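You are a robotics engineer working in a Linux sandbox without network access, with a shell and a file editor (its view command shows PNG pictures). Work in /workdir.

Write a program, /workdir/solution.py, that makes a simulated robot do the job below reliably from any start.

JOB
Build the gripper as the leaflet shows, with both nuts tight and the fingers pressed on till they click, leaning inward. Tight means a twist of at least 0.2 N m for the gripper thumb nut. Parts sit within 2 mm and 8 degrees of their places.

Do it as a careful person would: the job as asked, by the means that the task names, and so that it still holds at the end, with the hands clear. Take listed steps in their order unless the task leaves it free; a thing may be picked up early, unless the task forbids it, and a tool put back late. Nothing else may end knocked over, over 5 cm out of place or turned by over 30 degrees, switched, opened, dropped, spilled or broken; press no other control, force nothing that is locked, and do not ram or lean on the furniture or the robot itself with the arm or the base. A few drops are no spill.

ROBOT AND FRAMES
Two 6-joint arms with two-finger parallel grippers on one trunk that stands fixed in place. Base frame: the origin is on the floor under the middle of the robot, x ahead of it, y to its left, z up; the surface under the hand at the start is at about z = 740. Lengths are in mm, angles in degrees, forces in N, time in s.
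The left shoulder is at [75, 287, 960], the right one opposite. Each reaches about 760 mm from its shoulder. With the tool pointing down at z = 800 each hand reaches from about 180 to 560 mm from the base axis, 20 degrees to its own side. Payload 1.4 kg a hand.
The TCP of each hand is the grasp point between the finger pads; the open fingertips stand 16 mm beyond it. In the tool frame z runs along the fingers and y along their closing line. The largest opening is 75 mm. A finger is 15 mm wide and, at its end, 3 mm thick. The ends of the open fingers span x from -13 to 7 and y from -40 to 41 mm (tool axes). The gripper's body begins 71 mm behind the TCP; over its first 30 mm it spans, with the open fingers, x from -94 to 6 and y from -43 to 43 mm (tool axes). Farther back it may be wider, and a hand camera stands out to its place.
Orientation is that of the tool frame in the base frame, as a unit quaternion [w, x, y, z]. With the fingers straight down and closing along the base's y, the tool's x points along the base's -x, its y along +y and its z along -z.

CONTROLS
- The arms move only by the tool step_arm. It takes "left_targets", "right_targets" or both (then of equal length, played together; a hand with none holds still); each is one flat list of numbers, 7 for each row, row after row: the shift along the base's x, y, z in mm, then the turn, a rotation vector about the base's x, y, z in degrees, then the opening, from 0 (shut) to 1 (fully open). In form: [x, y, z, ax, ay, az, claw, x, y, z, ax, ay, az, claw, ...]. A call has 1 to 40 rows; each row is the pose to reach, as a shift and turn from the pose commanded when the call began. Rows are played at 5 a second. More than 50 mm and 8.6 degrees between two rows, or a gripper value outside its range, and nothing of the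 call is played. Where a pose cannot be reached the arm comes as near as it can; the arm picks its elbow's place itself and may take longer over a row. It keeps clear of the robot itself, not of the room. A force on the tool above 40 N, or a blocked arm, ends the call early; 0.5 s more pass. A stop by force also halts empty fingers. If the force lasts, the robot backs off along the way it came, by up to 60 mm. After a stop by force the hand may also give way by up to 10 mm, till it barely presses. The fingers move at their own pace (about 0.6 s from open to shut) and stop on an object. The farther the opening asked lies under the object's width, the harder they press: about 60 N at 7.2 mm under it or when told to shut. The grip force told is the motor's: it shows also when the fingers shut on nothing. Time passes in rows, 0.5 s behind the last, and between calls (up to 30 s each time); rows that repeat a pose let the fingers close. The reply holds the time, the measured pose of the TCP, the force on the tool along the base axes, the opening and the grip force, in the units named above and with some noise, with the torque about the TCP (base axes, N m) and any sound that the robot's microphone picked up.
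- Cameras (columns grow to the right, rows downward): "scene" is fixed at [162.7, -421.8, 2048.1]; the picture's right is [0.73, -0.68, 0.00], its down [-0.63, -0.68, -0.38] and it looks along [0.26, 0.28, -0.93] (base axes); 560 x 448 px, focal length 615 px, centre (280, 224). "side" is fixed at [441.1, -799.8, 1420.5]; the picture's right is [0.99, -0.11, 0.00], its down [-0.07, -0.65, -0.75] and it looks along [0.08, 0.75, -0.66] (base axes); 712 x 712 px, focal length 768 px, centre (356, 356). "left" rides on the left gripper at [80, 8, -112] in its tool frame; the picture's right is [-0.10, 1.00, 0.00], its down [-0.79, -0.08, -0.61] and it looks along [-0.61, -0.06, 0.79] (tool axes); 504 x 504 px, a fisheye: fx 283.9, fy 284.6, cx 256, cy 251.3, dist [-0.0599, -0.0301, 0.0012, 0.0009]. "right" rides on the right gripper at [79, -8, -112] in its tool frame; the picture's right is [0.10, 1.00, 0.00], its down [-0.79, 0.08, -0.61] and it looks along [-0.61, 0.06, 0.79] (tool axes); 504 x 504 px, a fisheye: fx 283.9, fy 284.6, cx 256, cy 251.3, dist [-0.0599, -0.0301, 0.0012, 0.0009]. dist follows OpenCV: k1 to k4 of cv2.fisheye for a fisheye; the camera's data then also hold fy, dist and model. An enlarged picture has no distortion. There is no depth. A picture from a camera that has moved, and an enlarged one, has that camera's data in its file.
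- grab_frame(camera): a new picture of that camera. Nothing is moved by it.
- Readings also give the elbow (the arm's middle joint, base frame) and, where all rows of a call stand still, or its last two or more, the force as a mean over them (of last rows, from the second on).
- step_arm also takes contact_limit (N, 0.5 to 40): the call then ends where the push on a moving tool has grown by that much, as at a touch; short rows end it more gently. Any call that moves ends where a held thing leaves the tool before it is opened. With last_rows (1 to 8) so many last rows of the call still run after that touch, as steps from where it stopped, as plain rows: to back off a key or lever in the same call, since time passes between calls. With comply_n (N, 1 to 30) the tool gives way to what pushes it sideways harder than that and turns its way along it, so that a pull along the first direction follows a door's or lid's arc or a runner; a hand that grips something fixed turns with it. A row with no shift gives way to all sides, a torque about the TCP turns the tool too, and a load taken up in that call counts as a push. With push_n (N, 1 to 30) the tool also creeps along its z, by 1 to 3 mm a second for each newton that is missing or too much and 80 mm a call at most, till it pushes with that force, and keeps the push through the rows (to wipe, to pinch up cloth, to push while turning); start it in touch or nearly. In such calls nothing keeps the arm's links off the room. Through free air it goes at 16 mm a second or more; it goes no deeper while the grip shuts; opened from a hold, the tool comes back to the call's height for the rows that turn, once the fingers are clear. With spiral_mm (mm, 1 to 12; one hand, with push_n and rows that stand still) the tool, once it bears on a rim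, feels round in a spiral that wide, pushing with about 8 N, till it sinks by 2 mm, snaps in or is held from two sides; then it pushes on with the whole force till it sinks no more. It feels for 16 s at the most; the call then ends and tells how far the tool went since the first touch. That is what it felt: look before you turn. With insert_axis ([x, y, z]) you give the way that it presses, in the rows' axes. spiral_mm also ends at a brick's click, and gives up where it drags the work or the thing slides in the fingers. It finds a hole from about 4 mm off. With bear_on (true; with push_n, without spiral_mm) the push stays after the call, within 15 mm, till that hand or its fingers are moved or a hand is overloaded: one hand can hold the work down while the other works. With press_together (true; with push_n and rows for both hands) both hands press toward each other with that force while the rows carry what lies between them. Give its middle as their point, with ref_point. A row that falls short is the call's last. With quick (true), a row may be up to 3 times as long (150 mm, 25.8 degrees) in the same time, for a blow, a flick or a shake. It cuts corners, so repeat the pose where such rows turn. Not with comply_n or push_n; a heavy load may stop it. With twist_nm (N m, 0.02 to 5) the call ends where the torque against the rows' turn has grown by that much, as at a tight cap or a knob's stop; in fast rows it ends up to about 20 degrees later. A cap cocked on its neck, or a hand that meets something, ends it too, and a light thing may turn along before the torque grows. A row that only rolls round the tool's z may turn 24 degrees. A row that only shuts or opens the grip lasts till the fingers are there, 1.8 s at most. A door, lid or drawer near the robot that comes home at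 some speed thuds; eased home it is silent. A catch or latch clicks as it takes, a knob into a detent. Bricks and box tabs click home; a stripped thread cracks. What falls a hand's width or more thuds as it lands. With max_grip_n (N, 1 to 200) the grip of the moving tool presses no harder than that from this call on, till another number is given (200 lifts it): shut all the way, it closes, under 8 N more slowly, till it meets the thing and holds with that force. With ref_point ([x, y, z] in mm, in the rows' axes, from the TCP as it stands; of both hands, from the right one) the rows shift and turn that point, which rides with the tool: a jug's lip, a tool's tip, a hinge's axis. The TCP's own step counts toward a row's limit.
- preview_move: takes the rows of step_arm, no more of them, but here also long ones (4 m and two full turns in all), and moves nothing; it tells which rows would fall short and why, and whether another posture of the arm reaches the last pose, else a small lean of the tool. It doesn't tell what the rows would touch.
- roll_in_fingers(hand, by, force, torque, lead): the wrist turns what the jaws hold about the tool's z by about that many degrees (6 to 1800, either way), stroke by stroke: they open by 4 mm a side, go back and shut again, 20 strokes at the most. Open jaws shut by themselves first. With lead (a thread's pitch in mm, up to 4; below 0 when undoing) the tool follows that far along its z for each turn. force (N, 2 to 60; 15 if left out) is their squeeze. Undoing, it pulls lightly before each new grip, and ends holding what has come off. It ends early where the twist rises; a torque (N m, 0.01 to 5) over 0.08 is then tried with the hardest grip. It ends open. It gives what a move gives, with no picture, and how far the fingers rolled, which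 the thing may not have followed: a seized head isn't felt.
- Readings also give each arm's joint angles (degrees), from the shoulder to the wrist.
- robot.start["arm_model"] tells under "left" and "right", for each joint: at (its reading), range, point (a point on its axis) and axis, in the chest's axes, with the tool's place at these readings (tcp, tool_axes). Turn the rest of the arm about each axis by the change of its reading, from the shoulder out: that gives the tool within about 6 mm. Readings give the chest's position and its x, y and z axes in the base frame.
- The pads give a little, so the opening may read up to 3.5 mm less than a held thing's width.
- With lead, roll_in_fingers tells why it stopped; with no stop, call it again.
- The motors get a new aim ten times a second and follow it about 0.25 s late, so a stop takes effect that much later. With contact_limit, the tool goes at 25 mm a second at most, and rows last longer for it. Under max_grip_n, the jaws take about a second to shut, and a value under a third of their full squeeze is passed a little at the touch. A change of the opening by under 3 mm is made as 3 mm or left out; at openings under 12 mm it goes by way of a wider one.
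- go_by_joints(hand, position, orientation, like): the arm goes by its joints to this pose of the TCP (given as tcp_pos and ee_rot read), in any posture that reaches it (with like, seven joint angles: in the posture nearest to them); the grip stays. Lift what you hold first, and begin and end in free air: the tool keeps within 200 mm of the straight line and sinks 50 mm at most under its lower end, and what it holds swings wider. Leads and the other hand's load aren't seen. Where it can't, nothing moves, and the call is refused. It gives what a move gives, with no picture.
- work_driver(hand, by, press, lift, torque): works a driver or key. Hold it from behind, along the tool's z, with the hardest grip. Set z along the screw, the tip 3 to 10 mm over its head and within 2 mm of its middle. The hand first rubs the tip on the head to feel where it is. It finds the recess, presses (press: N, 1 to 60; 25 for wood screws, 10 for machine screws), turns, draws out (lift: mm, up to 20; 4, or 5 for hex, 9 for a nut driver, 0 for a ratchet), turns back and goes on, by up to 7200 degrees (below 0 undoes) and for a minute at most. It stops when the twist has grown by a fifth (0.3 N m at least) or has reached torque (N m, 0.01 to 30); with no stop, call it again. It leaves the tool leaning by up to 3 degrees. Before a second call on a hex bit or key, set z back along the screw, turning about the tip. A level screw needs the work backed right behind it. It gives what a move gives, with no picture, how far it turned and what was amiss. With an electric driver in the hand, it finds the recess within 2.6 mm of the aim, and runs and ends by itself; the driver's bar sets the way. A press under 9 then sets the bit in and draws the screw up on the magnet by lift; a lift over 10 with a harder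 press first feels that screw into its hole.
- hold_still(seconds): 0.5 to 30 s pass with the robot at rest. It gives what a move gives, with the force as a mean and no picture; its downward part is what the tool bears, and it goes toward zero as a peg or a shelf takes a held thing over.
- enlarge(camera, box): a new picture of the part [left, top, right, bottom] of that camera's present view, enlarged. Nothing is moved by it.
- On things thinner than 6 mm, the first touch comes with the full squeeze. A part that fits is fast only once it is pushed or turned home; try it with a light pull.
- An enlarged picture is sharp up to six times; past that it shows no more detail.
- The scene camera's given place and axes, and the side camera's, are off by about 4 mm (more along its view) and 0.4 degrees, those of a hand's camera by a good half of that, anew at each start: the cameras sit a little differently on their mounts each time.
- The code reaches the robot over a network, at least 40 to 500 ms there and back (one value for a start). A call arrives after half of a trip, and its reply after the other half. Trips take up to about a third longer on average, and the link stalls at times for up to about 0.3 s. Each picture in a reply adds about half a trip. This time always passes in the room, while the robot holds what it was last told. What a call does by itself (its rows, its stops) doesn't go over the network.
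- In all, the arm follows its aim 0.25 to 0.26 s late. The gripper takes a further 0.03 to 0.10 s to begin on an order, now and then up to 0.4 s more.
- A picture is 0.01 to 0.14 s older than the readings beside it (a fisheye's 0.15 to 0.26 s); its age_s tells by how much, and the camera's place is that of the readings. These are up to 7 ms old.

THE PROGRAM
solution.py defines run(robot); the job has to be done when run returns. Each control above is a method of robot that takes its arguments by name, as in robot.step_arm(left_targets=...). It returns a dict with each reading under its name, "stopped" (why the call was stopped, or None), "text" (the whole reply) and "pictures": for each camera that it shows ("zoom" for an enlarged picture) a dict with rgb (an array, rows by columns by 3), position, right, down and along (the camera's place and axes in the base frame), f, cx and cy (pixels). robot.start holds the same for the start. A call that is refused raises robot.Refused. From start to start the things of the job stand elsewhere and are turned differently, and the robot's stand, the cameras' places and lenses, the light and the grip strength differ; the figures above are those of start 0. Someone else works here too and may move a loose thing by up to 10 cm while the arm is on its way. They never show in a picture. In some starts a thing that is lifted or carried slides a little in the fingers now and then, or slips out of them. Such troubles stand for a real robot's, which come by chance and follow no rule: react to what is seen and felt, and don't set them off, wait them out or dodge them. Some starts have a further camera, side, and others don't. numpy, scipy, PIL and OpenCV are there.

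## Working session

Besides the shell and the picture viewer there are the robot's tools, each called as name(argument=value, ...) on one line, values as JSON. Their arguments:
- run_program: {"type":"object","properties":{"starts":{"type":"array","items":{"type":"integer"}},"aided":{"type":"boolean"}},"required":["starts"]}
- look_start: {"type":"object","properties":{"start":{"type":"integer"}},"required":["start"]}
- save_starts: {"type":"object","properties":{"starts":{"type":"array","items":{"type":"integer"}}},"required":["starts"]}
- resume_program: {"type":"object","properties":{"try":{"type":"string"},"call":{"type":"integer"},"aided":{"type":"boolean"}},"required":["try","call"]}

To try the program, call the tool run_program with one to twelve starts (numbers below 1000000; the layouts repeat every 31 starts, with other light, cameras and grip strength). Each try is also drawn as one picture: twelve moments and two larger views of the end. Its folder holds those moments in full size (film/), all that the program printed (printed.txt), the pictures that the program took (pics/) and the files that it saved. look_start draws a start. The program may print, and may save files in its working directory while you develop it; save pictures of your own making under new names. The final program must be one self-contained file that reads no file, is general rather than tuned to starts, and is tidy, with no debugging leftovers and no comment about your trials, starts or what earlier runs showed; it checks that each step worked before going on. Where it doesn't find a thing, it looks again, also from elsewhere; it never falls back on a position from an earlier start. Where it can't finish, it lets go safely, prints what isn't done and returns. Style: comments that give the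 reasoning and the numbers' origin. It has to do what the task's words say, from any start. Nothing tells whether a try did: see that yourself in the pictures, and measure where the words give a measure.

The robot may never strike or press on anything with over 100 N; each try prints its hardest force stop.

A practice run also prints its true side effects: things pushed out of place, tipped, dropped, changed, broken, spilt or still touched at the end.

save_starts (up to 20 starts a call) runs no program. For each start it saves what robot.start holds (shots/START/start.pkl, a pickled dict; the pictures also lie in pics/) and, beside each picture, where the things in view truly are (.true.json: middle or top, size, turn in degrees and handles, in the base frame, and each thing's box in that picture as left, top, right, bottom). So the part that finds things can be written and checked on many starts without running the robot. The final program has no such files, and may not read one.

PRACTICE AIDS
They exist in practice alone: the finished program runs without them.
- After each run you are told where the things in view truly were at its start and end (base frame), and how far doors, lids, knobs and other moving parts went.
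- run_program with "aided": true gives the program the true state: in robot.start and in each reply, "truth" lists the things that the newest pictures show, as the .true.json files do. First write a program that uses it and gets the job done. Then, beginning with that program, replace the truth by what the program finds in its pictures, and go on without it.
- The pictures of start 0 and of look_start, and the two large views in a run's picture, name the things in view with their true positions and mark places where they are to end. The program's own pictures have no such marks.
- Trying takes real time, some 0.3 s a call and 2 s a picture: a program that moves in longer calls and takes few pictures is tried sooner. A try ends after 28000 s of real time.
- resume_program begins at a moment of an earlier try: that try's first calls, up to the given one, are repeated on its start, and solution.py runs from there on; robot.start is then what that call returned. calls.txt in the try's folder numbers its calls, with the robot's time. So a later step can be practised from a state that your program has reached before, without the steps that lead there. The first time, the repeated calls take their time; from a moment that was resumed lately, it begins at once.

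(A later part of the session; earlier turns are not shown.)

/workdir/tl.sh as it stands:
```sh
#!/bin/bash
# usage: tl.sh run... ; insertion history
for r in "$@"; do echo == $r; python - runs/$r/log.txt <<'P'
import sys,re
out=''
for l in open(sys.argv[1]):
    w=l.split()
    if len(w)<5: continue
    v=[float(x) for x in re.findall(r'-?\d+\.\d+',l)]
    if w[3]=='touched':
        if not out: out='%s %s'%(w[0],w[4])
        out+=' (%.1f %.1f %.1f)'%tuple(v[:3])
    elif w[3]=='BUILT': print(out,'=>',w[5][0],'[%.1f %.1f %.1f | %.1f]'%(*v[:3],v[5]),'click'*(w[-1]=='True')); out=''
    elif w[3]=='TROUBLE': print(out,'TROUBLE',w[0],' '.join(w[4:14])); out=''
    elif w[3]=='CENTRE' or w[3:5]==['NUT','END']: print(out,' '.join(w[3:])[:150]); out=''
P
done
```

```bash
cd /workdir; cat src/k_skill.py src/g_arm.py
```

```text
from j_plan import *
# ---------------------------------------------------------------------------------------------
# Skills: look, pick up, put down, fit in
# ---------------------------------------------------------------------------------------------
LEAST_QUALITY = 0.42      # a part that is there gets 0.46 or more, bare ground under 0.3
HARDEST_GRIP = 200
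SLIDING = ("slider", "finger", "tip")
# Where a part is tried, one place after another: mm along the tool's x and y, and degrees about
# the upright. The camera looks down along x, so that is what it judges worst.
FEELING = [(0, 0, 0), (0, 0, 0), (1.5, 0, 0.5), (-1.5, 0, -0.5), (0, 1.2, -0.5), (0, -1.2, 0.5),
           (3, 0, 0), (-3, 0, 0)]


def in_axes(place, matrix):
    """A 6 x 6 matrix that is given in the axes of that pose, in the room's axes."""
    axes = carried(pose(turn=place[:3, :3]))
    return axes @ matrix @ axes.T


def corners_of(thing, grow=0.0):
    shape = thing.shape
    return apply(thing.pose, shape.middle + (shape.half + grow) * list(product((-1, 1), repeat=3)))


def doubt_between(scene, arm, thing):
    """One sigma in mm of where the thing is, as the hand's camera sees it."""
    rates = scene.relation(arm.camera, thing)[1][:3]
    return float(np.sqrt(np.linalg.eigvalsh(rates @ scene.belief.cov @ rates.T)[-1]))


def park(scene, arm):
    """Out to its own side, clear of the other arm's work and of the scene camera's view."""
    if norm(gap(arm.pose, arm.parked)[:3]) > 40:
        travel(scene, arm, arm.parked)


def spot(scene, arm, thing, stray=None, least=0.3):
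    """Measures a thing that lies loose."""
    margin = min(3 * doubt_between(scene, arm, thing), 40) + (6 if stray is None else 16)
    picture = arm.zoom(corners_of(thing, margin))
    if not scene.measure(arm.camera, [picture], thing, scene.children(thing), stray, least):
        thing.distrust()
        raise NotSeen(f"the {thing.name} isn't where it was")


def check_grip(scene, arm, thing, picture=None):
    """Measures how the thing lies in the jaws. It can only have slid along the pads."""
    slide = thing.in_own_axes(in_axes(arm.pose, doubts(3, 0.05, 3, 0.3, 6, 0.3)), arm.pose[:3, 3])
    picture = picture or arm.zoom(corners_of(thing, 8))
    if not scene.measure(arm.camera, [picture], thing, stray=slide):
        raise NotSeen(f"the {thing.name} isn't seen in the jaws")


def grip(scene, transfer):
    arm, thing = transfer.arm, transfer.thing
    park(scene, arm.other)

    def tool():
        return thing.pose @ transfer.alike @ transfer.grasp

    opening = best_opening(tool(), transfer.width, scene.obstacles(thing))[0]
    out = way_out(tool())
    beside = corners_of(thing)[:, 2].max() - lowest(tool(), opening)[0]
    travel(scene, arm, within_reach(arm, shifted(tool(), out * (beside + 22))), opening)
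    spot(scene, arm, thing, thing.sliding(6, 8), LEAST_QUALITY)
    # A pitch of the tool lowers one jaw, the more so the wider they are apart.
    margin, give = (opening - transfer.width) / 2, min(3, 70 / transfer.width)
    for height in (beside + 5, 6)[:1 + (beside > 12)]:
        arm.approach(tool(), height, margin / 4, out, give)
        spot(scene, arm, thing)
    arm.approach(tool(), 3, 0.7, out, give)
    if arm.lower(tool(), 11, way=out, give=give):
        is_short = arm.miss(tool(), out)[0] > 1.5
        arm.ease()
        if is_short:
            thing.distrust()
            raise Trouble(f"the jaws didn't get down beside the {thing.name}")
    arm.settle()
    arm.shut(thing.kind.force)
    if not -4.5 < arm.width - transfer.width < 2:
        thing.distrust()
        raise Trouble(f"the jaws shut to {arm.width:.1f} mm on the {thing.name}")
    # The pads square the thing up and centre it; of a lean they may take out any share.
    held = thing.pose @ transfer.alike
    tool_now = arm.pose
    pinch, axis = apply(held, transfer.pinch), held[:3, :3] @ transfer.axis
    axis = axis * np.sign(axis @ tool_now[:3, 1])
    squaring = np.degrees(np.cross(axis, tool_now[:3, 1])) @ tool_now[:3, :3]
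    lean = abs(squaring[0])
    held = turned(held, tool_now[:3, :3] @ (squaring * [0.5, 0, 1]), pinch)
    held = shifted(held, tool_now[:3, 1] * ((tool_now[:3, 3] - pinch) @ tool_now[:3, 1]))
    to_thing = carried(pose(pinch - held[:3, 3], tool_now[:3, :3]))
    thing.hand_over(arm, held, to_thing @ np.diag([1, 0, 1, 0.3, 1, 0]) @ np.linalg.inv(to_thing),
                    to_thing @ doubts(0.25, 0.15, 0.25, 0.4 + lean / 2, 1.0, 0.4) @ to_thing.T)
    arm.held_width, arm.load, arm.point = arm.width, thing.kind.mass, thing.local[:3, 3]


def lift(scene, arm, thing):
    """Straight up till it is free, also of the body's studs."""
    for _ in range(4):
        rise(arm, 30)
        check_grip(scene, arm, thing)
        if thing is scene.body or clearance([(thing.shape, thing.pose)], [(scene.body.shape, scene.body.pose)]) > 4:
            break


def rise(arm, by):
    start = arm.pose
    out = way_out(start)
    # A rising tool is drawn some 3 mm toward the shoulder, so the first steps are steered.
    for height in (4, 10, 18):
        if height < by:
            tool = shifted(start, out * height)
            arm.nudge(tool, arm.miss(tool, out)[0], out, give=1)
    arm.glide(within_reach(arm, shifted(start, out * by)))


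def let_go(arm, opening, height):
    arm.open(opening)
    rise(arm, height)


def release(scene, arm, thing, parent, place, kept, doubt):
    """Lets go of the thing, which comes to rest at that place, and rises clear of it."""
    opening = best_opening(arm.pose, arm.held_width + 1, scene.obstacles(thing))[0]
    beside = corners_of(thing)[:, 2].max() - lowest(arm.pose, opening)[0]
    thing.hand_over(parent, place, kept, doubt)
    let_go(arm, opening, beside + 20)


def resting(thing, place, floor):
    """The pose in which a thing that is let go at this place comes to lie."""
    kind = thing.kind
    ups = np.vstack([(rest @ kind.alike)[:, 2, :3] for rest in kind.rests])
    up = place[:3, :3] @ ups[(ups @ place[2, :3]).argmax()]
    corners = apply(place, thing.shape.corners)
    foot = corners[corners[:, 2] < corners[:, 2].min() + 0.5].mean(0)
    place = turned(place, unit(np.cross(up, Z)) * angle_between(up, Z), foot)
    return shifted(place, Z * (floor - apply(place, thing.shape.corners)[:, 2].min()))


def set_down(scene, arm, thing, place):
    """On the mat."""
    def tool():
        held = place @ inv(thing.local)
        under = min(apply(place, thing.shape.corners)[:, 2].min(), lowest(held, arm.width + 8)[0] - 1)
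        return shifted(held, Z * (MAT_Z - under))

    travel(scene, arm, shifted(tool(), Z * 25), pace=0.8)
    check_grip(scene, arm, thing)
    arm.approach(tool(), 6, 1.5)
    if not arm.lower(shifted(tool(), 1.5 * Z), 9, play=1):
        arm.lower(shifted(tool(), -6 * Z), 4.5, play=1)
    arm.ease()
    lies = resting(thing, thing.pose, MAT_Z)
    release(scene, arm, thing, None, lies, np.diag([1, 1, 0, 0, 0, 1]), doubts(1, 1, 0.05, 0.05, 0.05, 2))
    spot(scene, arm, thing, thing.sliding(5, 10), LEAST_QUALITY)


def put_aside(scene, arm, thing):
    """On a free spot of the mat, by feel alone: it may not lie in the jaws as it is thought to."""
    lift_by = top_of_body(scene) + 15 - corners_of(thing)[:, 2].min()
    if thing is not scene.body and norm((thing.pose - scene.body.pose)[:2, 3]) < 170 and lift_by > 0:
        rise(arm, lift_by)
    here = arm.pose
    under = here[2, 3] - min(apply(thing.pose, thing.shape.corners)[:, 2].min(), lowest(here, arm.width + 8)[0])
    tools = np.array([level(*spot, MAT_Z + under, yaw) @ pose(turn=here[:3, :3])
                      for spot in free_spots(scene, thing) for yaw in range(-180, 180, 20)])
    costs = (arm.strain(tools) + 100 * grazes(scene, thing, tools)
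             + [norm(gap(here, tool) * [1, 1, 0, 2, 2, 2]) / 100 for tool in tools])
    tool = tools[costs.argmin()]
    travel(scene, arm, shifted(tool, Z * 35), pace=0.8)
    arm.lower(shifted(tool, -5 * Z), 8, 3, 1.5)
    arm.ease()


def top_of_body(scene):
    return max(corners_of(t)[:, 2].max() for t in (scene.body, *scene.children(scene.body)))


def survey_body(scene, arm):
    """Measures all that is built so far, and then each part that can run along the guide."""
    body = scene.body
    parts = scene.children(body)
    picture = arm.zoom(np.vstack([corners_of(t, 10) for t in (body, *parts)]))
    if not scene.measure(arm.camera, [picture], body, parts, body.sliding(5, 5), loose=0.05):
        body.lose()
        raise NotSeen("the body isn't where it was")
    for part in parts:
        if part.name in SLIDING:
            scene.measure(arm.camera, [picture], part, stray=along_guide(scene, part, 2), loose=0.05)


def along_guide(scene, part, mm):
    way = np.r_[scene.body.pose[:3, 0] @ part.pose[:3, :3], 0, 0, 0]
    return mm ** 2 * np.outer(way, way)


def sight(scene, arm, thing, seat, mouth):
    """Measures the held thing and its mate in one picture. mouth is where they meet."""
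    body, mate = scene.body, seat.mate
    points = np.vstack([corners_of(thing, 4), mouth + 26 * np.array(list(product((-1, 1), repeat=3)))])
    picture = arm.zoom(points)
    check_grip(scene, arm, thing, picture)
    scene.measure(arm.camera, [picture], body, scene.children(body), loose=0.1 * (mate is not body))
    if mate is not body:
        mate.blur(along_guide(scene, mate, 0.3 * (mate.name in SLIDING)))
        scene.measure(arm.camera, [picture], mate)


def line_up(scene, arm, thing, seat):
    """Brings the held thing just over its mate."""
    def tool(height):
        return shifted(seat.pose @ inv(thing.local), Z * height)

    # From beside the seat the held thing hides little, and two lines of sight give the height.
    entry, aside = seat.entry, unit(tool(0)[:3, 1] * [1, 1, 0])
    aside = min((aside, -aside), key=lambda way: arm.strain(shifted(tool(entry + 30), 55 * way)))
    over = max(top_of_body(scene) - seat.pose[2, 3], entry) + 18
    travel(scene, arm, within_reach(arm, shifted(tool(over), 55 * aside)), pace=0.8)
    survey_body(scene, arm)
    check_grip(scene, arm, thing)
    arm.glide(tool(over))
    for height, within in ((16, 1.5), (7, 0.8)):
        arm.approach(tool(entry - 2), height, within)
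        sight(scene, arm, thing, seat, seat.pose[:3, 3] + Z * entry)
    arm.approach(tool(entry - 2), 4.5, 0.6)


def height_after_touch(scene, arm, thing, seat):
    """Looks how far the held thing is over its seat. A touch may have shifted it and the body."""
    thing.blur(thing.in_own_axes(in_axes(arm.pose, doubts(0.4, 0.05, 0.8, 0.3, 1.5, 0.3)), arm.pose[:3, 3]))
    scene.body.blur(scene.body.sliding(0.3, 0.3))
    sight(scene, arm, thing, seat, thing.pose[:3, 3])
    note("touched", thing.name, gap(seat.pose, thing.pose))
    return seat.miss(thing)[2]


def slip_in(scene, arm, thing, seat):
    """Lowers the lined-up thing with a light push till it is deep enough. Where it catches, it is
    slid to where the opening is seen, and then to places round that. The push stays."""
    for number, (x, y, yaw) in enumerate(FEELING):
        tool = turned(seat.pose, Z * yaw, seat.pose[:3, 3]) @ inv(thing.local)
        tool = shifted(tool, (tool[:3, :2] @ [x, y]) * [1, 1, 0] + Z * (seat.entry - 3.5))
        if number:
            arm.slide(tool)
        if not arm.lower(tool, 6.5):
            # From here on the mate guides it.
            inside = shifted(arm.pose, -Z * seat.miss(thing)[2])
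            if not arm.lower(shifted(inside, 2 * Z), 10, 3.5, 0.5, give=0):
                arm.lower(shifted(inside, -4 * Z), 5, play=0.5, give=0)
        height = height_after_touch(scene, arm, thing, seat)
        # A loose fit that jams in the jaws near its end drops home once it is let go.
        may_drop = number > 0 and not seat.push and seat.guides(thing) and height < min(10, seat.entry - 6)
        if height < seat.enough or may_drop:
            return True
        arm.ease(keep=2)
    return False


def fit_in(scene, arm, thing, seat):
    """Tells the lead of the joints' aim at which the hand bears on nothing."""
    for _ in range(3):
        if not seat.guides(thing):
            line_up(scene, arm, thing, seat)
        free = arm.lead
        if slip_in(scene, arm, thing, seat):
            return free
        arm.relax(free)
        rise(arm, seat.entry + 20 - seat.miss(thing)[2])
    raise Trouble(f"the {thing.name} doesn't go in")


def press_home(arm, most, has_clicked):
    """Pushes harder and harder, keeping the tool upright, till it clicks or most N are reached."""
    start = arm.pose
    arm.shut(HARDEST_GRIP)
    for _ in range(25):
        was_home = has_clicked()
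        arm.nudge(start, 4)
        note("press", arm.force[2], gap(start, arm.pose), arm.width)
        if was_home or arm.force[2] > most:
            break


def note(*words):
    pass
from f_belief import *
# ---------------------------------------------------------------------------------------------
# An arm: where its tool truly is, and how to get it to a true pose in spite of soft joints
# ---------------------------------------------------------------------------------------------
class Trouble(Exception):
    """A step went wrong and has to be begun anew."""


class Slipped(Trouble):
    pass


class Stopped(Trouble):
    pass


def take_picture(robot, camera, box=None):
    if box is None:
        return Picture(robot.grab_frame(camera=camera)["pictures"][camera])
    return Picture(robot.enlarge(camera=camera, box=[float(round(v)) for v in box])["pictures"]["zoom"])


class Onlooker:
    """A camera that is fixed in the room."""

    def __init__(self, robot, name, belief):
        self.robot, self.name, self.lens = robot, name, Picture(robot.start["pictures"][name])
        self.camera = Frame(belief, None, self.lens.told, doubts(4, 4, 8, 0.4, 0.4, 0.4))

    def shoot(self, box=None):
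        return take_picture(self.robot, self.name, box)

    def zoom(self, points):
        size = self.lens.size
        pixels = self.lens.project(apply(inv(self.camera.pose), points))
        half = size / 2 * np.clip((np.ptp(pixels, axis=0) / size).max(), 1 / 6, 1)
        middle = np.clip((pixels.min(0) + pixels.max(0)) / 2, half, size - half)
        return self.shoot(np.r_[middle - half, middle + half])

    def tiles(self, points):
        """Pictures that together show these points with some 1.5 pixels to the mm."""
        ahead = apply(inv(self.camera.pose), points)
        pixels = self.lens.project(ahead)
        pixels = pixels[self.lens.shows(pixels, 0)]
        size = self.lens.size / np.clip(1.5 * np.median(ahead[:, 2]) / self.lens.focal[0], 1, 6)
        first = np.minimum(pixels.min(0), self.lens.size - size)
        last = np.maximum(pixels.max(0) - size, first)
        counts = np.ceil((last - first) / (0.94 * size)).astype(int) + 1
        corners = np.array(list(product(*map(np.linspace, first, last, counts))))
        return [self.shoot(np.r_[corner, corner + size]) for corner in corners
< truncated lines 338-378 >
...nown only roughly
        self.shyness = 20.0           # mm kept from the stand: the readings are off by that much
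        self.reply, self.heard = robot.start, []
        self.set_park(0.0)

    def set_park(self, aside):
        """It waits over the mat, with the hand so many mm to the outside of its shoulder."""
        turn = rot(Z * self.side * np.degrees(np.arcsin(aside / PARK_RADIUS)))
        self.parked = pose(self.chain.shoulder * [1, 1, 0] + turn @ [PARK_RADIUS, 0, 990], turn @ rot(Y * 180))

    # ----- where the tool truly is

    def torques(self, q):
        """Gravity's torque on each joint in N m, from a rough guess of the links' masses in kg."""
        links = self.chain.links(q)
        at = [link[:3, 3] / 1000 for link in links]
        masses = [(1, (at[1] + at[2]) / 2, 1.5), (2, (at[2] + at[3]) / 2, 1.0), (3, at[4], 0.5),
                  (4, at[5], 0.4), (5, apply(links[6], [-44, 0, -90]) / 1000, 0.8), (5, at[6], self.load)]
        moments = np.array([sum(kg * (where - at[j]) for last, where, kg in masses if last >= j)
                            for j in range(6)])
        axes = np.array([link[:3, :3] @ axis for link, axis in zip(links, self.chain.axes)])
        return np.sum(np.cross(moments, -9.81 * Z) * axes, 1)

    def links(self, q):
        flaws = self.belief.mean[self.span].reshape(9, 6)
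        extra = flaws[7] * self.torques(q) + flaws[8] * self.slack + self.belief.mean[self.wander]
        return self.chain.links(q + extra, flaws[:7])

    @property
    def pose(self):
        return self.links(self.q)[-1]

    def rates(self, at):
        links, back = self.links(self.q), inv(at)
        joints = self.chain.jacobian(links, at)
        out = np.zeros((6, len(self.belief.mean)))
        out[:, self.span] = np.hstack([carried(back @ link) for link in links]
                                      + [joints * self.torques(self.q), joints * self.slack])
        out[:, self.wander] = joints
        return out

    @property
    def offsets(self):
        """By how many degrees the joints truly stand beyond their readings."""
        return self.chain.inverse(self.pose)[0] - self.q

    def joints_for(self, tool):
        """The readings at which the tool is truly at that pose, or as near as the arm gets."""
        q = self.chain.inverse(tool)[0] - self.offsets
        low, high = (self.chain.limits + [1.5, -1.5]).T
        low[2] = STRAIGHTEST
        q, is_free = np.clip(q, low, high), np.ones(6, bool)
        for _ in range(6):
            links = self.links(q)
            rates = self.chain.jacobian(links, links[-1]) * is_free
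            miss = gap(np.eye(4), inv(links[-1]) @ tool)
            wanted = q + np.linalg.solve(rates.T @ rates + 0.001 * np.eye(6), rates.T @ miss)
            q = np.clip(wanted, low, high)
            is_free &= q == wanted
        return q

    def strain(self, tools, offsets=None):
        """A cost for tool poses near the stand or the end of a joint or of the reach; inf beyond."""
        q, bend = self.chain.inverse(tools)
        offsets = self.offsets if offsets is None else offsets
        q, bend = q - offsets, np.minimum(bend, bend - offsets[2])
        room = np.minimum(q - self.chain.limits[:, 0], self.chain.limits[:, 1] - q).min(-1)
        balls = tools[..., ::2, :3] @ HAND_BALLS[:, :3].T + tools[..., ::2, 3:] - [[STAND_X], [STAND_Z]]
        spare = (np.linalg.norm(np.maximum(balls, 0), axis=-2) - HAND_BALLS[:, 3]).min(-1) - self.shyness
        cost = (np.maximum(34 - bend, 0) + np.maximum(14 - room, 0) + np.maximum(20 - spare, 0)) / 3
        # Folded up tighter than 135 degrees, the hand nears the arm's own base.
        # A hand with its wrist takes up some 105 mm to all sides of its TCP.
        apart = np.linalg.norm(tools[..., :2, 3] - self.other.parked[:2, 3], axis=-1)
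        return np.where((bend > 16) & (bend < 135) & (room > 5) & (spare > 0) & (apart > 230), cost, np.inf)

    def take_joints(self, q):
        change = q - self.q
        self.q = q
        self.slack = np.clip(self.slack - change / PLAY, -1, 1)
        kept = np.exp(-np.abs(change) / 6 - norm(change) / 30)
        self.belief.fade(self.wander, kept, doubts(*WANDER * np.sqrt(1 - kept ** 2)))

    def read(self, reply):
        """The joint angles come rounded to 0.1 degree; the TCP's reading makes them finer."""
        self.reply, self.width = reply, reply[self.hand + "_width"]
        self.heard += [line for line in reply["text"].splitlines() if line.startswith("heard")]
        w, x, y, z = reply[self.hand + "_ee_rot"]
        told = pose(reply[self.hand + "_tcp_pos"], Rotation.from_quat([x, y, z, w]).as_matrix())
        q = np.array(reply[self.hand + "_joint angles"], float)[JOINTS]
        links = self.chain.links(q)
        weights = 1 / np.array([0.08, 0.08, 0.08, 0.05, 0.05, 0.05])
        rates = self.chain.jacobian(links, links[-1]) * weights[:, None]
        miss = gap(np.eye(4), inv(links[-1]) @ told) * weights
        self.take_joints(q + np.linalg.solve(rates.T @ rates + np.eye(6) / 0.04 ** 2, rates.T @ miss))

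    @property
    def force(self):
        return np.array(self.reply[self.hand + "_wrist_force"])

    @property
    def twist(self):
        """The torque on the tool about the upright."""
        return self.reply[self.hand + "_wrist_torque"][2]

    def shoot(self, box=None):
        picture = take_picture(self.robot, self.hand, box)
        q, bend = self.chain.inverse(picture.told @ inv(self.mount))
        if bend > 20:
            self.take_joints(q)
        return picture

    def zoom(self, points):
        """A picture that is filled by these points of the room. From row 345 down the camera sees
        only its own hand, and near its rim the lens gives no enlargement."""
        size = self.lens.size
        pixels = np.clip(self.lens.project(apply(inv(self.camera.pose), points)), 60, (size[0] - 60, 345))
        half = np.clip(np.ptp(pixels, axis=0).max() / 2 + 14, 42, 190)
        middle = np.clip((pixels.min(0) + pixels.max(0)) / 2, half + 40, size - half - 40)
        return self.shoot(np.r_[middle - half, middle + half])

    # ----- moving

    def play(self, aims, opening=None, pace=1.0, rest=0, **options):
        """Leads the joints' aim through these, in rows as long as pace allows, and rests some rows."""
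        if opening is not None:
            self.opening = float(np.clip(opening, 0, MOST_OPENING))
        path = [self.aim]
        for aim in aims:
            start = path[-1]
            tools = [self.chain.forward(start + (aim - start) * s) for s in (0, 0.25, 0.5, 0.75, 1)]
            longest = max(max(norm(g[:3]) / ROW_MM, norm(g[3:]) / ROW_DEGREES)
                          for g in map(gap, tools, tools[1:]))
            count = max(1, int(np.ceil(4 * longest / pace)))
            path += [start + (aim - start) * (k + 1) / count for k in range(count)]
        path = path[1:] + path[-1:] * rest
        if pace > 1:
            options["quick"] = True
        for first in range(0, len(path), 40):
            rows, origin = path[first:first + 40], self.chain.forward(self.aim)
            for change in np.diff([self.aim, *rows], axis=0):
                self.wound = np.clip(self.wound + change, -STICKING, STICKING)
            targets = [float(v) for q in rows
                       for v in (*gap(origin, self.chain.forward(q)), self.opening / MOST_OPENING)]
            self.read(self.robot.step_arm(**{self.hand + "_targets": targets}, **options))
            is_short = "out of reach" in self.reply["text"]
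            self.aim = rows[-1]
            if self.reply["stopped"] or is_short:
                self.aim, self.wound, self.is_adrift = self.q.copy(), np.zeros(6), True
            self.pressed, self.free, self.deepest = 0.0, self.lead, np.inf
            # The pads give by up to 3.5 mm.
            if self.held_width and self.width < max(self.held_width - 5, self.held_width / 4):
                raise Slipped("it slipped out of the fingers")
            if self.reply["stopped"]:
                raise Stopped(f"the {self.hand} arm was stopped: {self.reply['stopped']}")
            if is_short:
                self.shyness += 10
                raise Trouble(f"the {self.hand} arm doesn't reach there")

    def renew_aim(self):
        """go_by_joints takes a pose of the room, so after it the robot's aim is known again."""
        aim = self.aim if self.load else self.q
        tool = self.chain.forward(aim)
        x, y, z, w = Rotation.from_matrix(tool[:3, :3]).as_quat().tolist()
        try:
            self.read(self.robot.go_by_joints(hand=self.hand, position=tool[:3, 3].tolist(),
                                              orientation=[w, x, y, z], like=np.insert(aim, 2, 0).tolist()))
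        except self.robot.Refused:
            return
        self.aim, self.is_adrift = aim, bool(self.reply["stopped"])

    def follow(self, tools, **options):
        """Moves the aim as the tool would have to move, which keeps the lead that the joints'
        friction takes up."""
        self.play([self.aim + self.joints_for(tool) - self.q for tool in tools], **options)

    def glide(self, tool, **options):
        """To a true pose along a straight line."""
        start = self.pose
        way = gap(start, tool)
        count = int(np.ceil(max(norm(way[:3]) / 12, norm(way[3:]) / 5, 1)))
        self.follow([moved(start, way * (k + 1) / count) for k in range(count)], **options)

    @property
    def pitch_axis(self):
        return self.links(self.q)[1][:3, :3] @ self.chain.axes[1]

    def miss(self, tool, way=Z):
        """What is left to a pose, at the jaws' ends or the held thing's foot: how far down against
        that way, and the rest. Turns under 0.3 degrees are let be: the wrist sticks that much."""
        miss = gap(self.pose @ pose(self.point), tool @ pose(self.point))
        left = -miss[2] / way[2]
        return left, np.r_[miss[:3] + left * way, miss[3:] - np.clip(miss[3:], -0.3, 0.3)]

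    @property
    def height(self):
        return apply(self.chain.forward(self.q), self.point)[2]

    def nudge(self, tool, down, way=Z, give=0.0, gain=0.6):
        """One short step of the aim: so far down, and aside toward that pose. The elbow has the
        roughest jumps, so it gets to its last angle early and then rests, for which the tool's
        pitch may give by so many degrees.

        Force readings drown in the joints' friction, so a touch is told by the aim running ahead:
        pressed counts by how many mm (0.3 to 1.3 N each) since the tool last went down freely."""
        left, aside = self.miss(tool, way)
        links, axis = self.links(self.q), np.r_[way, 0, 0, 0]
        to_joints = np.linalg.inv(self.chain.jacobian(links, pose(apply(links[-1], self.point))))
        step = to_joints @ (aside * np.repeat([gain, min(gain, 0.4)], 3) - down * axis)
        if give:
            pitching = to_joints[:, 3:] @ self.pitch_axis
            whole = to_joints[2] @ (aside - left * axis)
            spared = abs(pitching[2]) * give * (0.4 if left > 8 else 1)
            elbow = (whole - np.clip(whole, -spared, spared)) * np.clip(abs(down) / max(left - 8, 1), 0.4, 0.9)
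            elbow = np.clip(elbow, np.clip(STRAIGHTEST + 2 - self.q[2], -2.5, 0), 2.5)
            step += pitching * np.clip((elbow - step[2]) / pitching[2], -3, 3)
        pressed, free, deepest = self.pressed, self.free, min(self.deepest, self.height)
        # A joint that is to turn back first has to be led across its sticking.
        self.play([self.aim + step + (np.abs(step) > 0.03) * (np.sign(step) * STICKING - self.wound)])
        pressed += down - 2 * max(deepest - self.height, 0)
        if pressed > 0:
            self.pressed, self.free, self.deepest = pressed, free, min(deepest, self.height)

    @property
    def gain(self):
        """A tool that bears on something doesn't follow sideways, and would jump once it is freed."""
        return 0.6 * np.clip(1.5 - self.pressed / 6, 0, 1)

    def approach(self, tool, height, within, way=Z, give=1.0):
        """Down through free air to that height over a pose, steering by the readings. It keeps
        higher while it is off."""
        idle = 0
        for _ in range(30):
            left, aside = self.miss(tool, way)
            left, turn = left - height, np.cross(aside[3:], self.pitch_axis)
            off = max(norm(aside[:3]), 0.7 * norm(turn))
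            if left < 1.0 and (off < within or idle >= 4 and off < within + 1.5):
                return
            if self.pressed > 18 or idle > 12:
                break
            idle += left < 1.0
            down = np.clip(min(0.6 * left + 0.6, left - 0.5 * (off - within)), 0, 8 if self.pressed < 6 else 2.5)
            self.nudge(tool, down, way, give, max(self.gain, 0.3))
        self.ease()
        raise Trouble(f"something is in the {self.hand} hand's way")

    def lower(self, tool, patience, step=1.5, play=0.0, way=Z, give=1.0):
        """Goes down to a pose in short steps, or till the tool is pressed on something by patience
        mm, and tells if it is. It doesn't steer against misses smaller than play."""
        while self.pressed < patience:
            left, aside = self.miss(tool, way)
            if left < 0.5:
                return False
            gain = self.gain * max(0.0, 1 - play / max(norm(aside[:3]), 1e-9))
            self.nudge(tool, min(step, max(1.5, 0.5 * left)), way, give, gain)
        return True

    def slide(self, tool):
        """Pushes the tool, which bears lightly on something, sideways till it sinks or has passed
        over that pose. If it is held sideways, the push is taken back."""
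        top, first = self.miss(tool)
        for _ in range(7):
            left, aside = self.miss(tool)
            if left < top - 1 or aside[:2] @ unit(first[:2]) < 0.25:
                return
            self.nudge(shifted(tool, Z * left), 0.3, give=1.5, gain=1.4 / norm(aside[:3]))
        self.ease(2)

    def ease(self, keep=0.0):
        """Takes back the push that has built up, but for keep mm."""
        if self.pressed > keep:
            free = self.free
            self.relax((free[0] + self.joints_for(shifted(self.pose, -Z * keep)) - self.q, free[1]))
            self.pressed, self.free = keep, free

    @property
    def lead(self):
        return self.aim - self.q, self.wound

    def relax(self, lead):
        """Gives the joints' aim a lead over their readings that it had before."""
        self.play([self.q + lead[0]])
        self.wound, self.free = lead[1], lead

    def open(self, opening):
        self.held_width, self.load, self.point = None, 0.0, JAW_POINT
        self.play([self.aim], opening, rest=1, max_grip_n=200)

    def shut(self, force):
        self.play([self.aim], 0, rest=2, max_grip_n=force)

    def settle(self):
        """Unwinds the joints, so that a jolt doesn't make one jump."""
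        self.play([self.aim - 1.5 * self.wound])
```

```bash
cd /workdir; ./tl.sh 030_start996 030_start1002; sed -n 48,95p src/g_arm.py
```

```text
== 030_start996
167 servo (-0.3 -1.2 2.2) => T [0.0 0.2 -0.0 | 0.2] 
 TROUBLE 184 something is in the left hand's way
282 spacer (0.2 -1.0 -1.1) => T [-0.3 0.0 -0.0 | 0.1] 
350 spacer (1.3 -1.1 -2.0) => T [-0.1 -0.1 -0.0 | 0.0] 
450 frame (1.5 3.0 35.2) (0.9 0.4 22.6) (1.5 2.1 22.9) (0.8 2.4 22.1) (0.7 2.7 21.6) (0.6 2.6 21.5) (0.6 2.8 21.4) (0.8 2.5 21.5) (0.0 0.1 2.8) => T [0.1 0.0 0.0 | -0.1] 
646 pinion (0.3 -0.2 -1.3) => T [-0.1 -0.2 0.0 | 0.2] 
702 slider (0.4 0.1 9.6) (0.2 0.3 9.6) (0.2 0.7 9.4) (0.0 0.2 9.4) (0.9 -0.1 9.3) (-0.3 0.2 9.3) (0.5 0.6 9.5) (0.3 -0.1 9.6) (0.6 -0.0 9.8) (-0.1 0.7 9.7) (0.1 1.1 9.9) (0.1 0.2 9.8) (0.5 0.1 9.7) (-0.4 0.4 9.7) (0.1 0.8 10.0) (-0.3 0.2 9.7) (0.1 1.7 10.0) (-0.0 1.2 9.8) (0.0 1.4 9.7) (0.3 0.5 9.8) (0.7 0.3 9.5) (-0.3 0.3 9.4) (-0.1 0.8 9.6) (0.1 -0.7 10.0) TROUBLE 1036 the slider doesn't go in
1125 slider (1.1 1.1 11.0) (-0.6 -0.0 9.8) (-0.3 0.7 9.9) (-0.1 0.2 9.9) (0.5 0.5 10.4) (-0.4 0.6 9.4) (0.1 0.5 8.8) (-0.1 0.3 9.7) (-0.1 0.5 9.9) (-0.1 0.4 9.7) (0.0 1.3 10.4) (0.3 0.1 9.5) (0.5 -0.1 9.2) (-0.4 -0.2 9.4) (0.3 -0.1 9.9) (0.2 -1.1 9.8) (0.5 -1.5 9.9) (0.6 -1.2 10.1) (0.7 -0.9 9.9) (0.4 -1.2 9.8) (0.9 -1.4 9.5) (0.1 -1.0 9.5) (0.5 -0.7 9.8) (0.2 -1.9 9.7) TROUBLE 1464 the slider doesn't go in
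1554 slider (-0.6 0.4 8.9) (-0.6 0.3 8.9) (0.9 2.5 8.9) (0.9 0.2 8.9) (1.0 0.2 8.8) (0.2 -0.0 9.1) (0.8 -0.1 8.4) (0.8 -1.2 8.8) (0.8 0.9 8.5) (-0.3 -0.3 8.8) (-0.1 -0.1 8.8) (0.1 -0.4 8.6) (0.5 -0.3 8.3) (-0.2 0.1 8.3) (0.1 0.5 8.5) (0.2 -0.4 8.8) (-0.8 0.1 8.6) (-0.5 0.1 8.4) (-0.1 1.0 8.3) (0.1 0.2 8.7) (0.6 0.1 8.6) (-0.5 0.3 8.7) (-0.1 0.4 8.8) (-0.2 -0.2 8.5) TROUBLE 1888 the slider doesn't go in
1979 slider (-0.4 1.6 10.8) (0.0 1.2 10.5) (-0.1 1.3 10.2) (-0.0 0.5 10.3) (0.2 0.3 10.1) (-0.8 0.1 10.1) (-0.2 0.3 9.9) (0.3 -3.5 -0.4) => T [-0.0 -1.8 0.5 | 0.4] 
2135 slider (-0.6 -0.6 8.8) (-0.3 -0.1 9.0) (-0.8 4.3 -1.1) => T [-0.5 4.8 -0.1 | 0.4] 
 => T [-0.4 4.6 -0.0 | 0.4] 
2223 slider (0.8 -0.4 9.1) (0.8 -0.2 9.3) (1.0 0.3 9.2) (1.0 0.2 9.0) (1.0 0.3 8.9) (0.7 0.4 9.2) (0.1 2.6 -0.4) => T [-0.1 2.9 -0.0 | -0.2] 
 => T [-0.0 2.9 -0.1 | -0.2] 
2364 slider (-0.5 0.6 8.2) (-0.3 0.8 8.3) (0.5 2.4 7.8) (0.2 0.2 -1.7) => T [-0.2 0.4 0.0 | -0.4] 
2502 cover (1.2 0.6 19.5) (0.7 0.9 19.4) (1.3 0.5 19.7) (0.8 0.8 19.6) (0.2 1.1 19.9) (0.9 0.8 19.5) (2.5 -1.7 20.5) (1.3 0.5 20.1) (0.5 1.9 19.3) (1.0 1.9 19.4) (1.7 1.7 19.7) (0.4 2.5 19.4) (0.2 2.3 19.4) (2.5 1.6 19.6) (1.7 1.6 19.9) (0.4 3.9 19.4) (0.9 0.4 19.4) (0.8 0.8 19.3) (1.7 -0.3 19.6) (0.9 0.4 19.9) (0.5 0.5 20.1) (2.5 0.2 19.9) (1.4 -1.2 20.2) (1.2 0.2 20.3) TROUBLE 2827 the cover doesn't go in
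2914 cover (0.8 2.2 18.5) (1.6 1.6 18.6) (1.9 1.5 19.2) (0.8 2.8 18.8) (0.8 2.8 18.8) (2.4 2.8 19.5) (1.8 1.7 19.1) (2.0 3.8 19.4) (0.5 1.3 18.5) (0.5 1.4 18.3) (1.1 -0.5 18.3) (0.8 1.3 18.7) (0.2 1.2 18.9) (1.6 1.0 18.7) (1.1 -0.7 19.0) (2.1 1.0 19.2) (1.5 0.9 18.2) (1.0 0.9 18.3) (1.7 -0.0 18.4) (0.6 1.0 18.3) (0.6 0.9 18.7) (2.8 0.6 19.0) (2.0 -0.5 19.0) (1.2 0.3 19.4) TROUBLE 3245 the cover doesn't go in
3336 cover (0.7 0.7 19.1) (0.4 0.9 19.2) (0.5 -0.7 19.3) (0.4 0.8 19.7) (0.4 1.0 20.0) (2.1 0.8 20.0) (1.5 -0.9 20.0) (0.5 0.9 20.0) (1.8 0.8 19.8) (2.3 1.5 20.5) (2.3 1.1 20.6) (0.5 2.9 20.4) (0.6 2.8 20.0) (2.4 2.2 19.9) (1.8 -0.6 20.6) (2.1 4.1 20.0) (2.0 1.1 19.6) (1.2 1.6 20.0) (1.3 1.4 19.8) (0.6 1.8 19.9) (0.5 2.0 19.9) (2.2 2.0 20.2) (2.2 1.6 20.3) (0.3 3.8 19.9) TROUBLE 3655 the cover doesn't go in
3749 cover (1.7 1.8 19.5) (1.1 2.2 19.5) (2.0 1.9 19.7) (0.1 3.0 19.3) (0.4 3.2 19.3) (2.3 2.5 19.4) (2.0 2.0 19.6) (0.2 5.5 19.5) (0.8 2.0 19.2) (1.0 2.2 19.3) (1.6 1.6 19.3) (0.3 2.5 19.5) (0.2 2.7 19.4) (2.2 1.9 19.5) (1.6 1.7 19.7) (0.4 3.7 19.2) (1.3 2.4 19.3) (1.4 0.5 19.5) (1.6 0.3 19.6) (0.3 1.7 19.3) (0.1 1.4 19.7) (2.0 0.9 19.6) (1.0 -0.7 19.9) (0.7 1.0 19.8) TROUBLE 4079 the cover doesn't go in
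4165 cover (1.3 1.2 19.4) (0.6 1.3 19.7) (1.2 0.1 19.7) (0.3 1.1 19.6) (0.2 1.1 19.7) (0.8 0.8 19.5) (0.5 0.2 19.2) (0.2 1.1 19.2) (1.1 1.2 19.4) (1.2 1.4 19.5) (1.2 1.2 19.6) (0.8 2.2 19.8) (0.5 2.2 19.8) (2.2 1.8 20.1) (2.1 1.4 20.0) (0.3 4.7 19.7) (0.1 1.2 19.3) (0.5 1.1 19.2) (0.9 0.3 18.8) (0.7 1.3 19.2) (0.3 1.7 19.7) (2.0 1.6 20.0) (1.8 1.4 19.9) (0.5 4.4 19.7) TROUBLE 4503 the cover doesn't go in
4591 cover (1.2 0.8 19.7) (0.5 1.8 19.4) (1.2 -0.3 19.1) (0.6 1.2 19.3) (0.3 1.5 19.9) (1.0 1.2 19.6) (0.7 -0.3 19.0) (0.7 1.6 19.8) (0.4 1.2 19.4) (0.6 1.1 19.4) (1.0 0.3 19.3) (0.7 1.3 19.5) (0.1 1.6 19.8) (0.8 1.1 19.8) (0.8 -0.0 19.2) (1.0 2.0 19.7) (0.7 1.3 18.9) (0.7 0.9 19.3) (0.9 0.7 19.3) (0.7 1.3 19.5) (0.5 1.6 20.0) (1.2 0.9 19.8) (0.7 0.3 19.1) (0.8 1.3 19.8) TROUBLE 4929 the cover doesn't go in
== 030_start1002
 TROUBLE 82 the jaws shut to 60.5 mm on the body
 TROUBLE 144 the jaws shut to 60.8 mm on the body
 TROUBLE 207 the jaws shut to 60.8 mm on the body
 TROUBLE 270 the jaws shut to 60.8 mm on the body
414 servo (0.3 0.5 0.4) => T [-0.0 0.2 -0.0 | 0.1] 
484 spacer (0.2 -0.0 0.4) => T [-0.2 -0.1 -0.0 | -0.0] 
552 spacer (0.0 -0.0 1.1) => T [0.2 0.0 0.0 | 0.1] 
656 frame (0.8 1.2 23.4) (0.2 -0.2 13.1) (-0.3 -0.8 0.8) => T [-0.1 0.2 -0.0 | 0.1] 
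749 pinion (0.8 0.1 0.1) => T [0.3 0.1 0.1 | -0.2] 
813 slider (0.5 0.3 -0.0) => T [-0.1 0.3 -0.0 | -0.1] 
864 slider (2.0 -1.1 10.0) (1.7 -0.8 10.3) (1.6 -0.6 10.2) (1.8 -1.1 10.2) (1.6 -0.3 10.5) (1.0 -0.7 9.8) (1.3 -0.1 10.3) (0.9 -0.7 10.5) (0.1 -0.7 0.1) => T [-0.1 -0.4 0.1 | -0.2] 
1101 cover (0.4 -0.7 4.5) (0.5 -0.5 4.6) => T [-0.1 -0.1 0.1 | -0.1] 
1172 nut (-0.5 0.0 -0.5) NUT END [-0.09 -0.22 -6.57] 2198.24 body [319.16 1.84] -90.38
1333 nut (0.8 1.5 4.2) (1.3 1.4 4.5) (3.2 0.6 4.7) (2.1 2.9 4.7) (-1.6 0.2 -1.3) NUT END [0.01 0.06 -6.04] 2215.07 body [310.11 5.91] -103.36
1551 finger (-0.6 -2.0 12.5) (-0.5 -2.0 12.6) (-0.5 -1.9 12.6) (-0.7 -1.9 12.9) (-0.8 -1.4 13.1) (0.7 0.4 12.6) (0.5 -0.1 0.3) => T [0.2 -0.5 -0.1 | 0.1] click
1702 finger (-0.5 -1.3 13.8) (1.2 1.5 1.6) => T [0.7 0.3 0.1 | 0.4] click
1778 tip (0.8 1.2 18.6) (0.9 1.2 18.2) (0.9 0.8 18.5) (0.8 0.9 18.7) (0.1 1.1 18.5) (0.6 0.4 18.7) (0.2 -2.8 18.9) (0.5 -1.8 18.5) (0.4 -0.1 18.5) (0.3 -0.1 18.8) (0.3 -0.1 18.5) (0.2 0.6 18.5) (-0.4 1.0 18.4) (0.4 1.0 18.5) (0.7 0.1 18.8) (0.7 0.8 18.6) (-0.4 -0.8 18.7) (-0.3 -0.2 18.8) (0.1 -0.5 18.9) (0.2 0.3 18.9) (-0.1 0.5 18.7) (0.5 0.7 18.7) (0.8 -0.0 18.9) (0.7 0.8 18.9) TROUBLE 2079 the tip doesn't go in
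2171 tip (0.1 -0.1 20.3) (0.4 0.1 20.4) (0.5 0.0 20.3) (-0.1 -1.7 1.5) => T [0.0 0.1 0.0 | -0.5] 
2289 tip (-0.6 0.8 18.8) (-0.1 0.4 15.9) => T [-0.1 0.0 0.2 | -0.1] 
 CENTRE 0.19 [array([ 18.33, 0.19, 111.96]), array([-18.04, 0.38, 112.17])]
        counts = np.ceil((last - first) / (0.94 * size)).astype(int) + 1
        corners = np.array(list(product(*map(np.linspace, first, last, counts))))
        return [self.shoot(np.r_[corner, corner + size]) for corner in corners
                if np.all((pixels >= corner) & (pixels <= corner + size), 1).any()]


WANDER = 0.04         # degrees: what the model of the flaws leaves unexplained in a joint
PLAY = 0.15           # degrees: the usual backlash to either side
# Friction holds a joint till its aim leads by a good deal more than these degrees, to either side;
# then it jumps by some 0.4 degrees, which for the elbow is 3 mm at the tool.
STICKING = np.array([0.06, 0.65, 0.2, 0.22, 0.1, 0.18])
STRAIGHTEST = 22.0    # the least that the elbow is to read; it is straight at 14 degrees
ROW_MM, ROW_DEGREES = 30.0, 7.0      # well within what a row may take
# The robot keeps its hands off its stand. As preview_move tells, that acts like a block that ends
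# at this x and z, and like these balls round the hand: x, y, z in the tool frame, and radius.
STAND_X, STAND_Z = 174.0, 857.0
PARK_RADIUS = 230.0
JAW_POINT = np.array([PAD_X, 0, JAW_END])
HAND_BALLS = np.array([[-44, 0, -80, 58], [0, 0, 0, 28], [85, 0, -120, 10], [-44, 0, -165, 23]])


class Arm:
    def __init__(self, robot, hand, belief):
        self.robot, self.hand, self.belief = robot, hand, belief
        self.chain = Chain(robot.start, hand)
        self.side = 1 if hand == "left" else -1
        # The flaws, sized from camera views in many postures: each link is off by a millimetre or
        # two, each joint's zero by some degrees, and each joint sags under load and has backlash.
        links = [block_diag(doubts(1.3, 1.3, 1.3), doubts(0.3, 0.3, 0.3) + 3 ** 2 * np.outer(a, a))
                 for a in self.chain.axes]
        self.span = belief.add(block_diag(*links, doubts(1, 1, 1, 0.3, 0.3, 0.3),
                                          doubts(0.01, 0.1, 0.1, 0.4, 0.4, 0.4), doubts(*[PLAY] * 6)))
        self.wander = belief.add(doubts(*[WANDER] * 6))
        self.lens = Picture(robot.start["pictures"][hand])
        self.mount = inv(self.chain.tool) @ self.lens.told
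        self.camera = Frame(belief, self, self.mount, doubts(2.5, 2.5, 4, 0.3, 0.3, 0.3))
        self.is_calibrated = False
        self.q, self.aim = self.chain.at.copy(), self.chain.at.copy()
        self.slack = np.zeros(6)      # where each joint lies in its backlash, from -1 to 1
        self.width = self.opening = min(robot.start[hand + "_width"], MOST_OPENING)
        self.wound = np.zeros(6)      # where each joint's aim lies within STICKING
        self.pressed, self.free, self.deepest = 0.0, self.lead, np.inf
        self.held_width, self.load, self.point = None, 0.0, JAW_POINT
        self.is_adrift = False        # after a stop the robot's aim is known only roughly
        self.shyness = 20.0           # mm kept from the stand: the readings are off by that much
        self.reply, self.heard = robot.start, []
        self.set_park(0.0)
```

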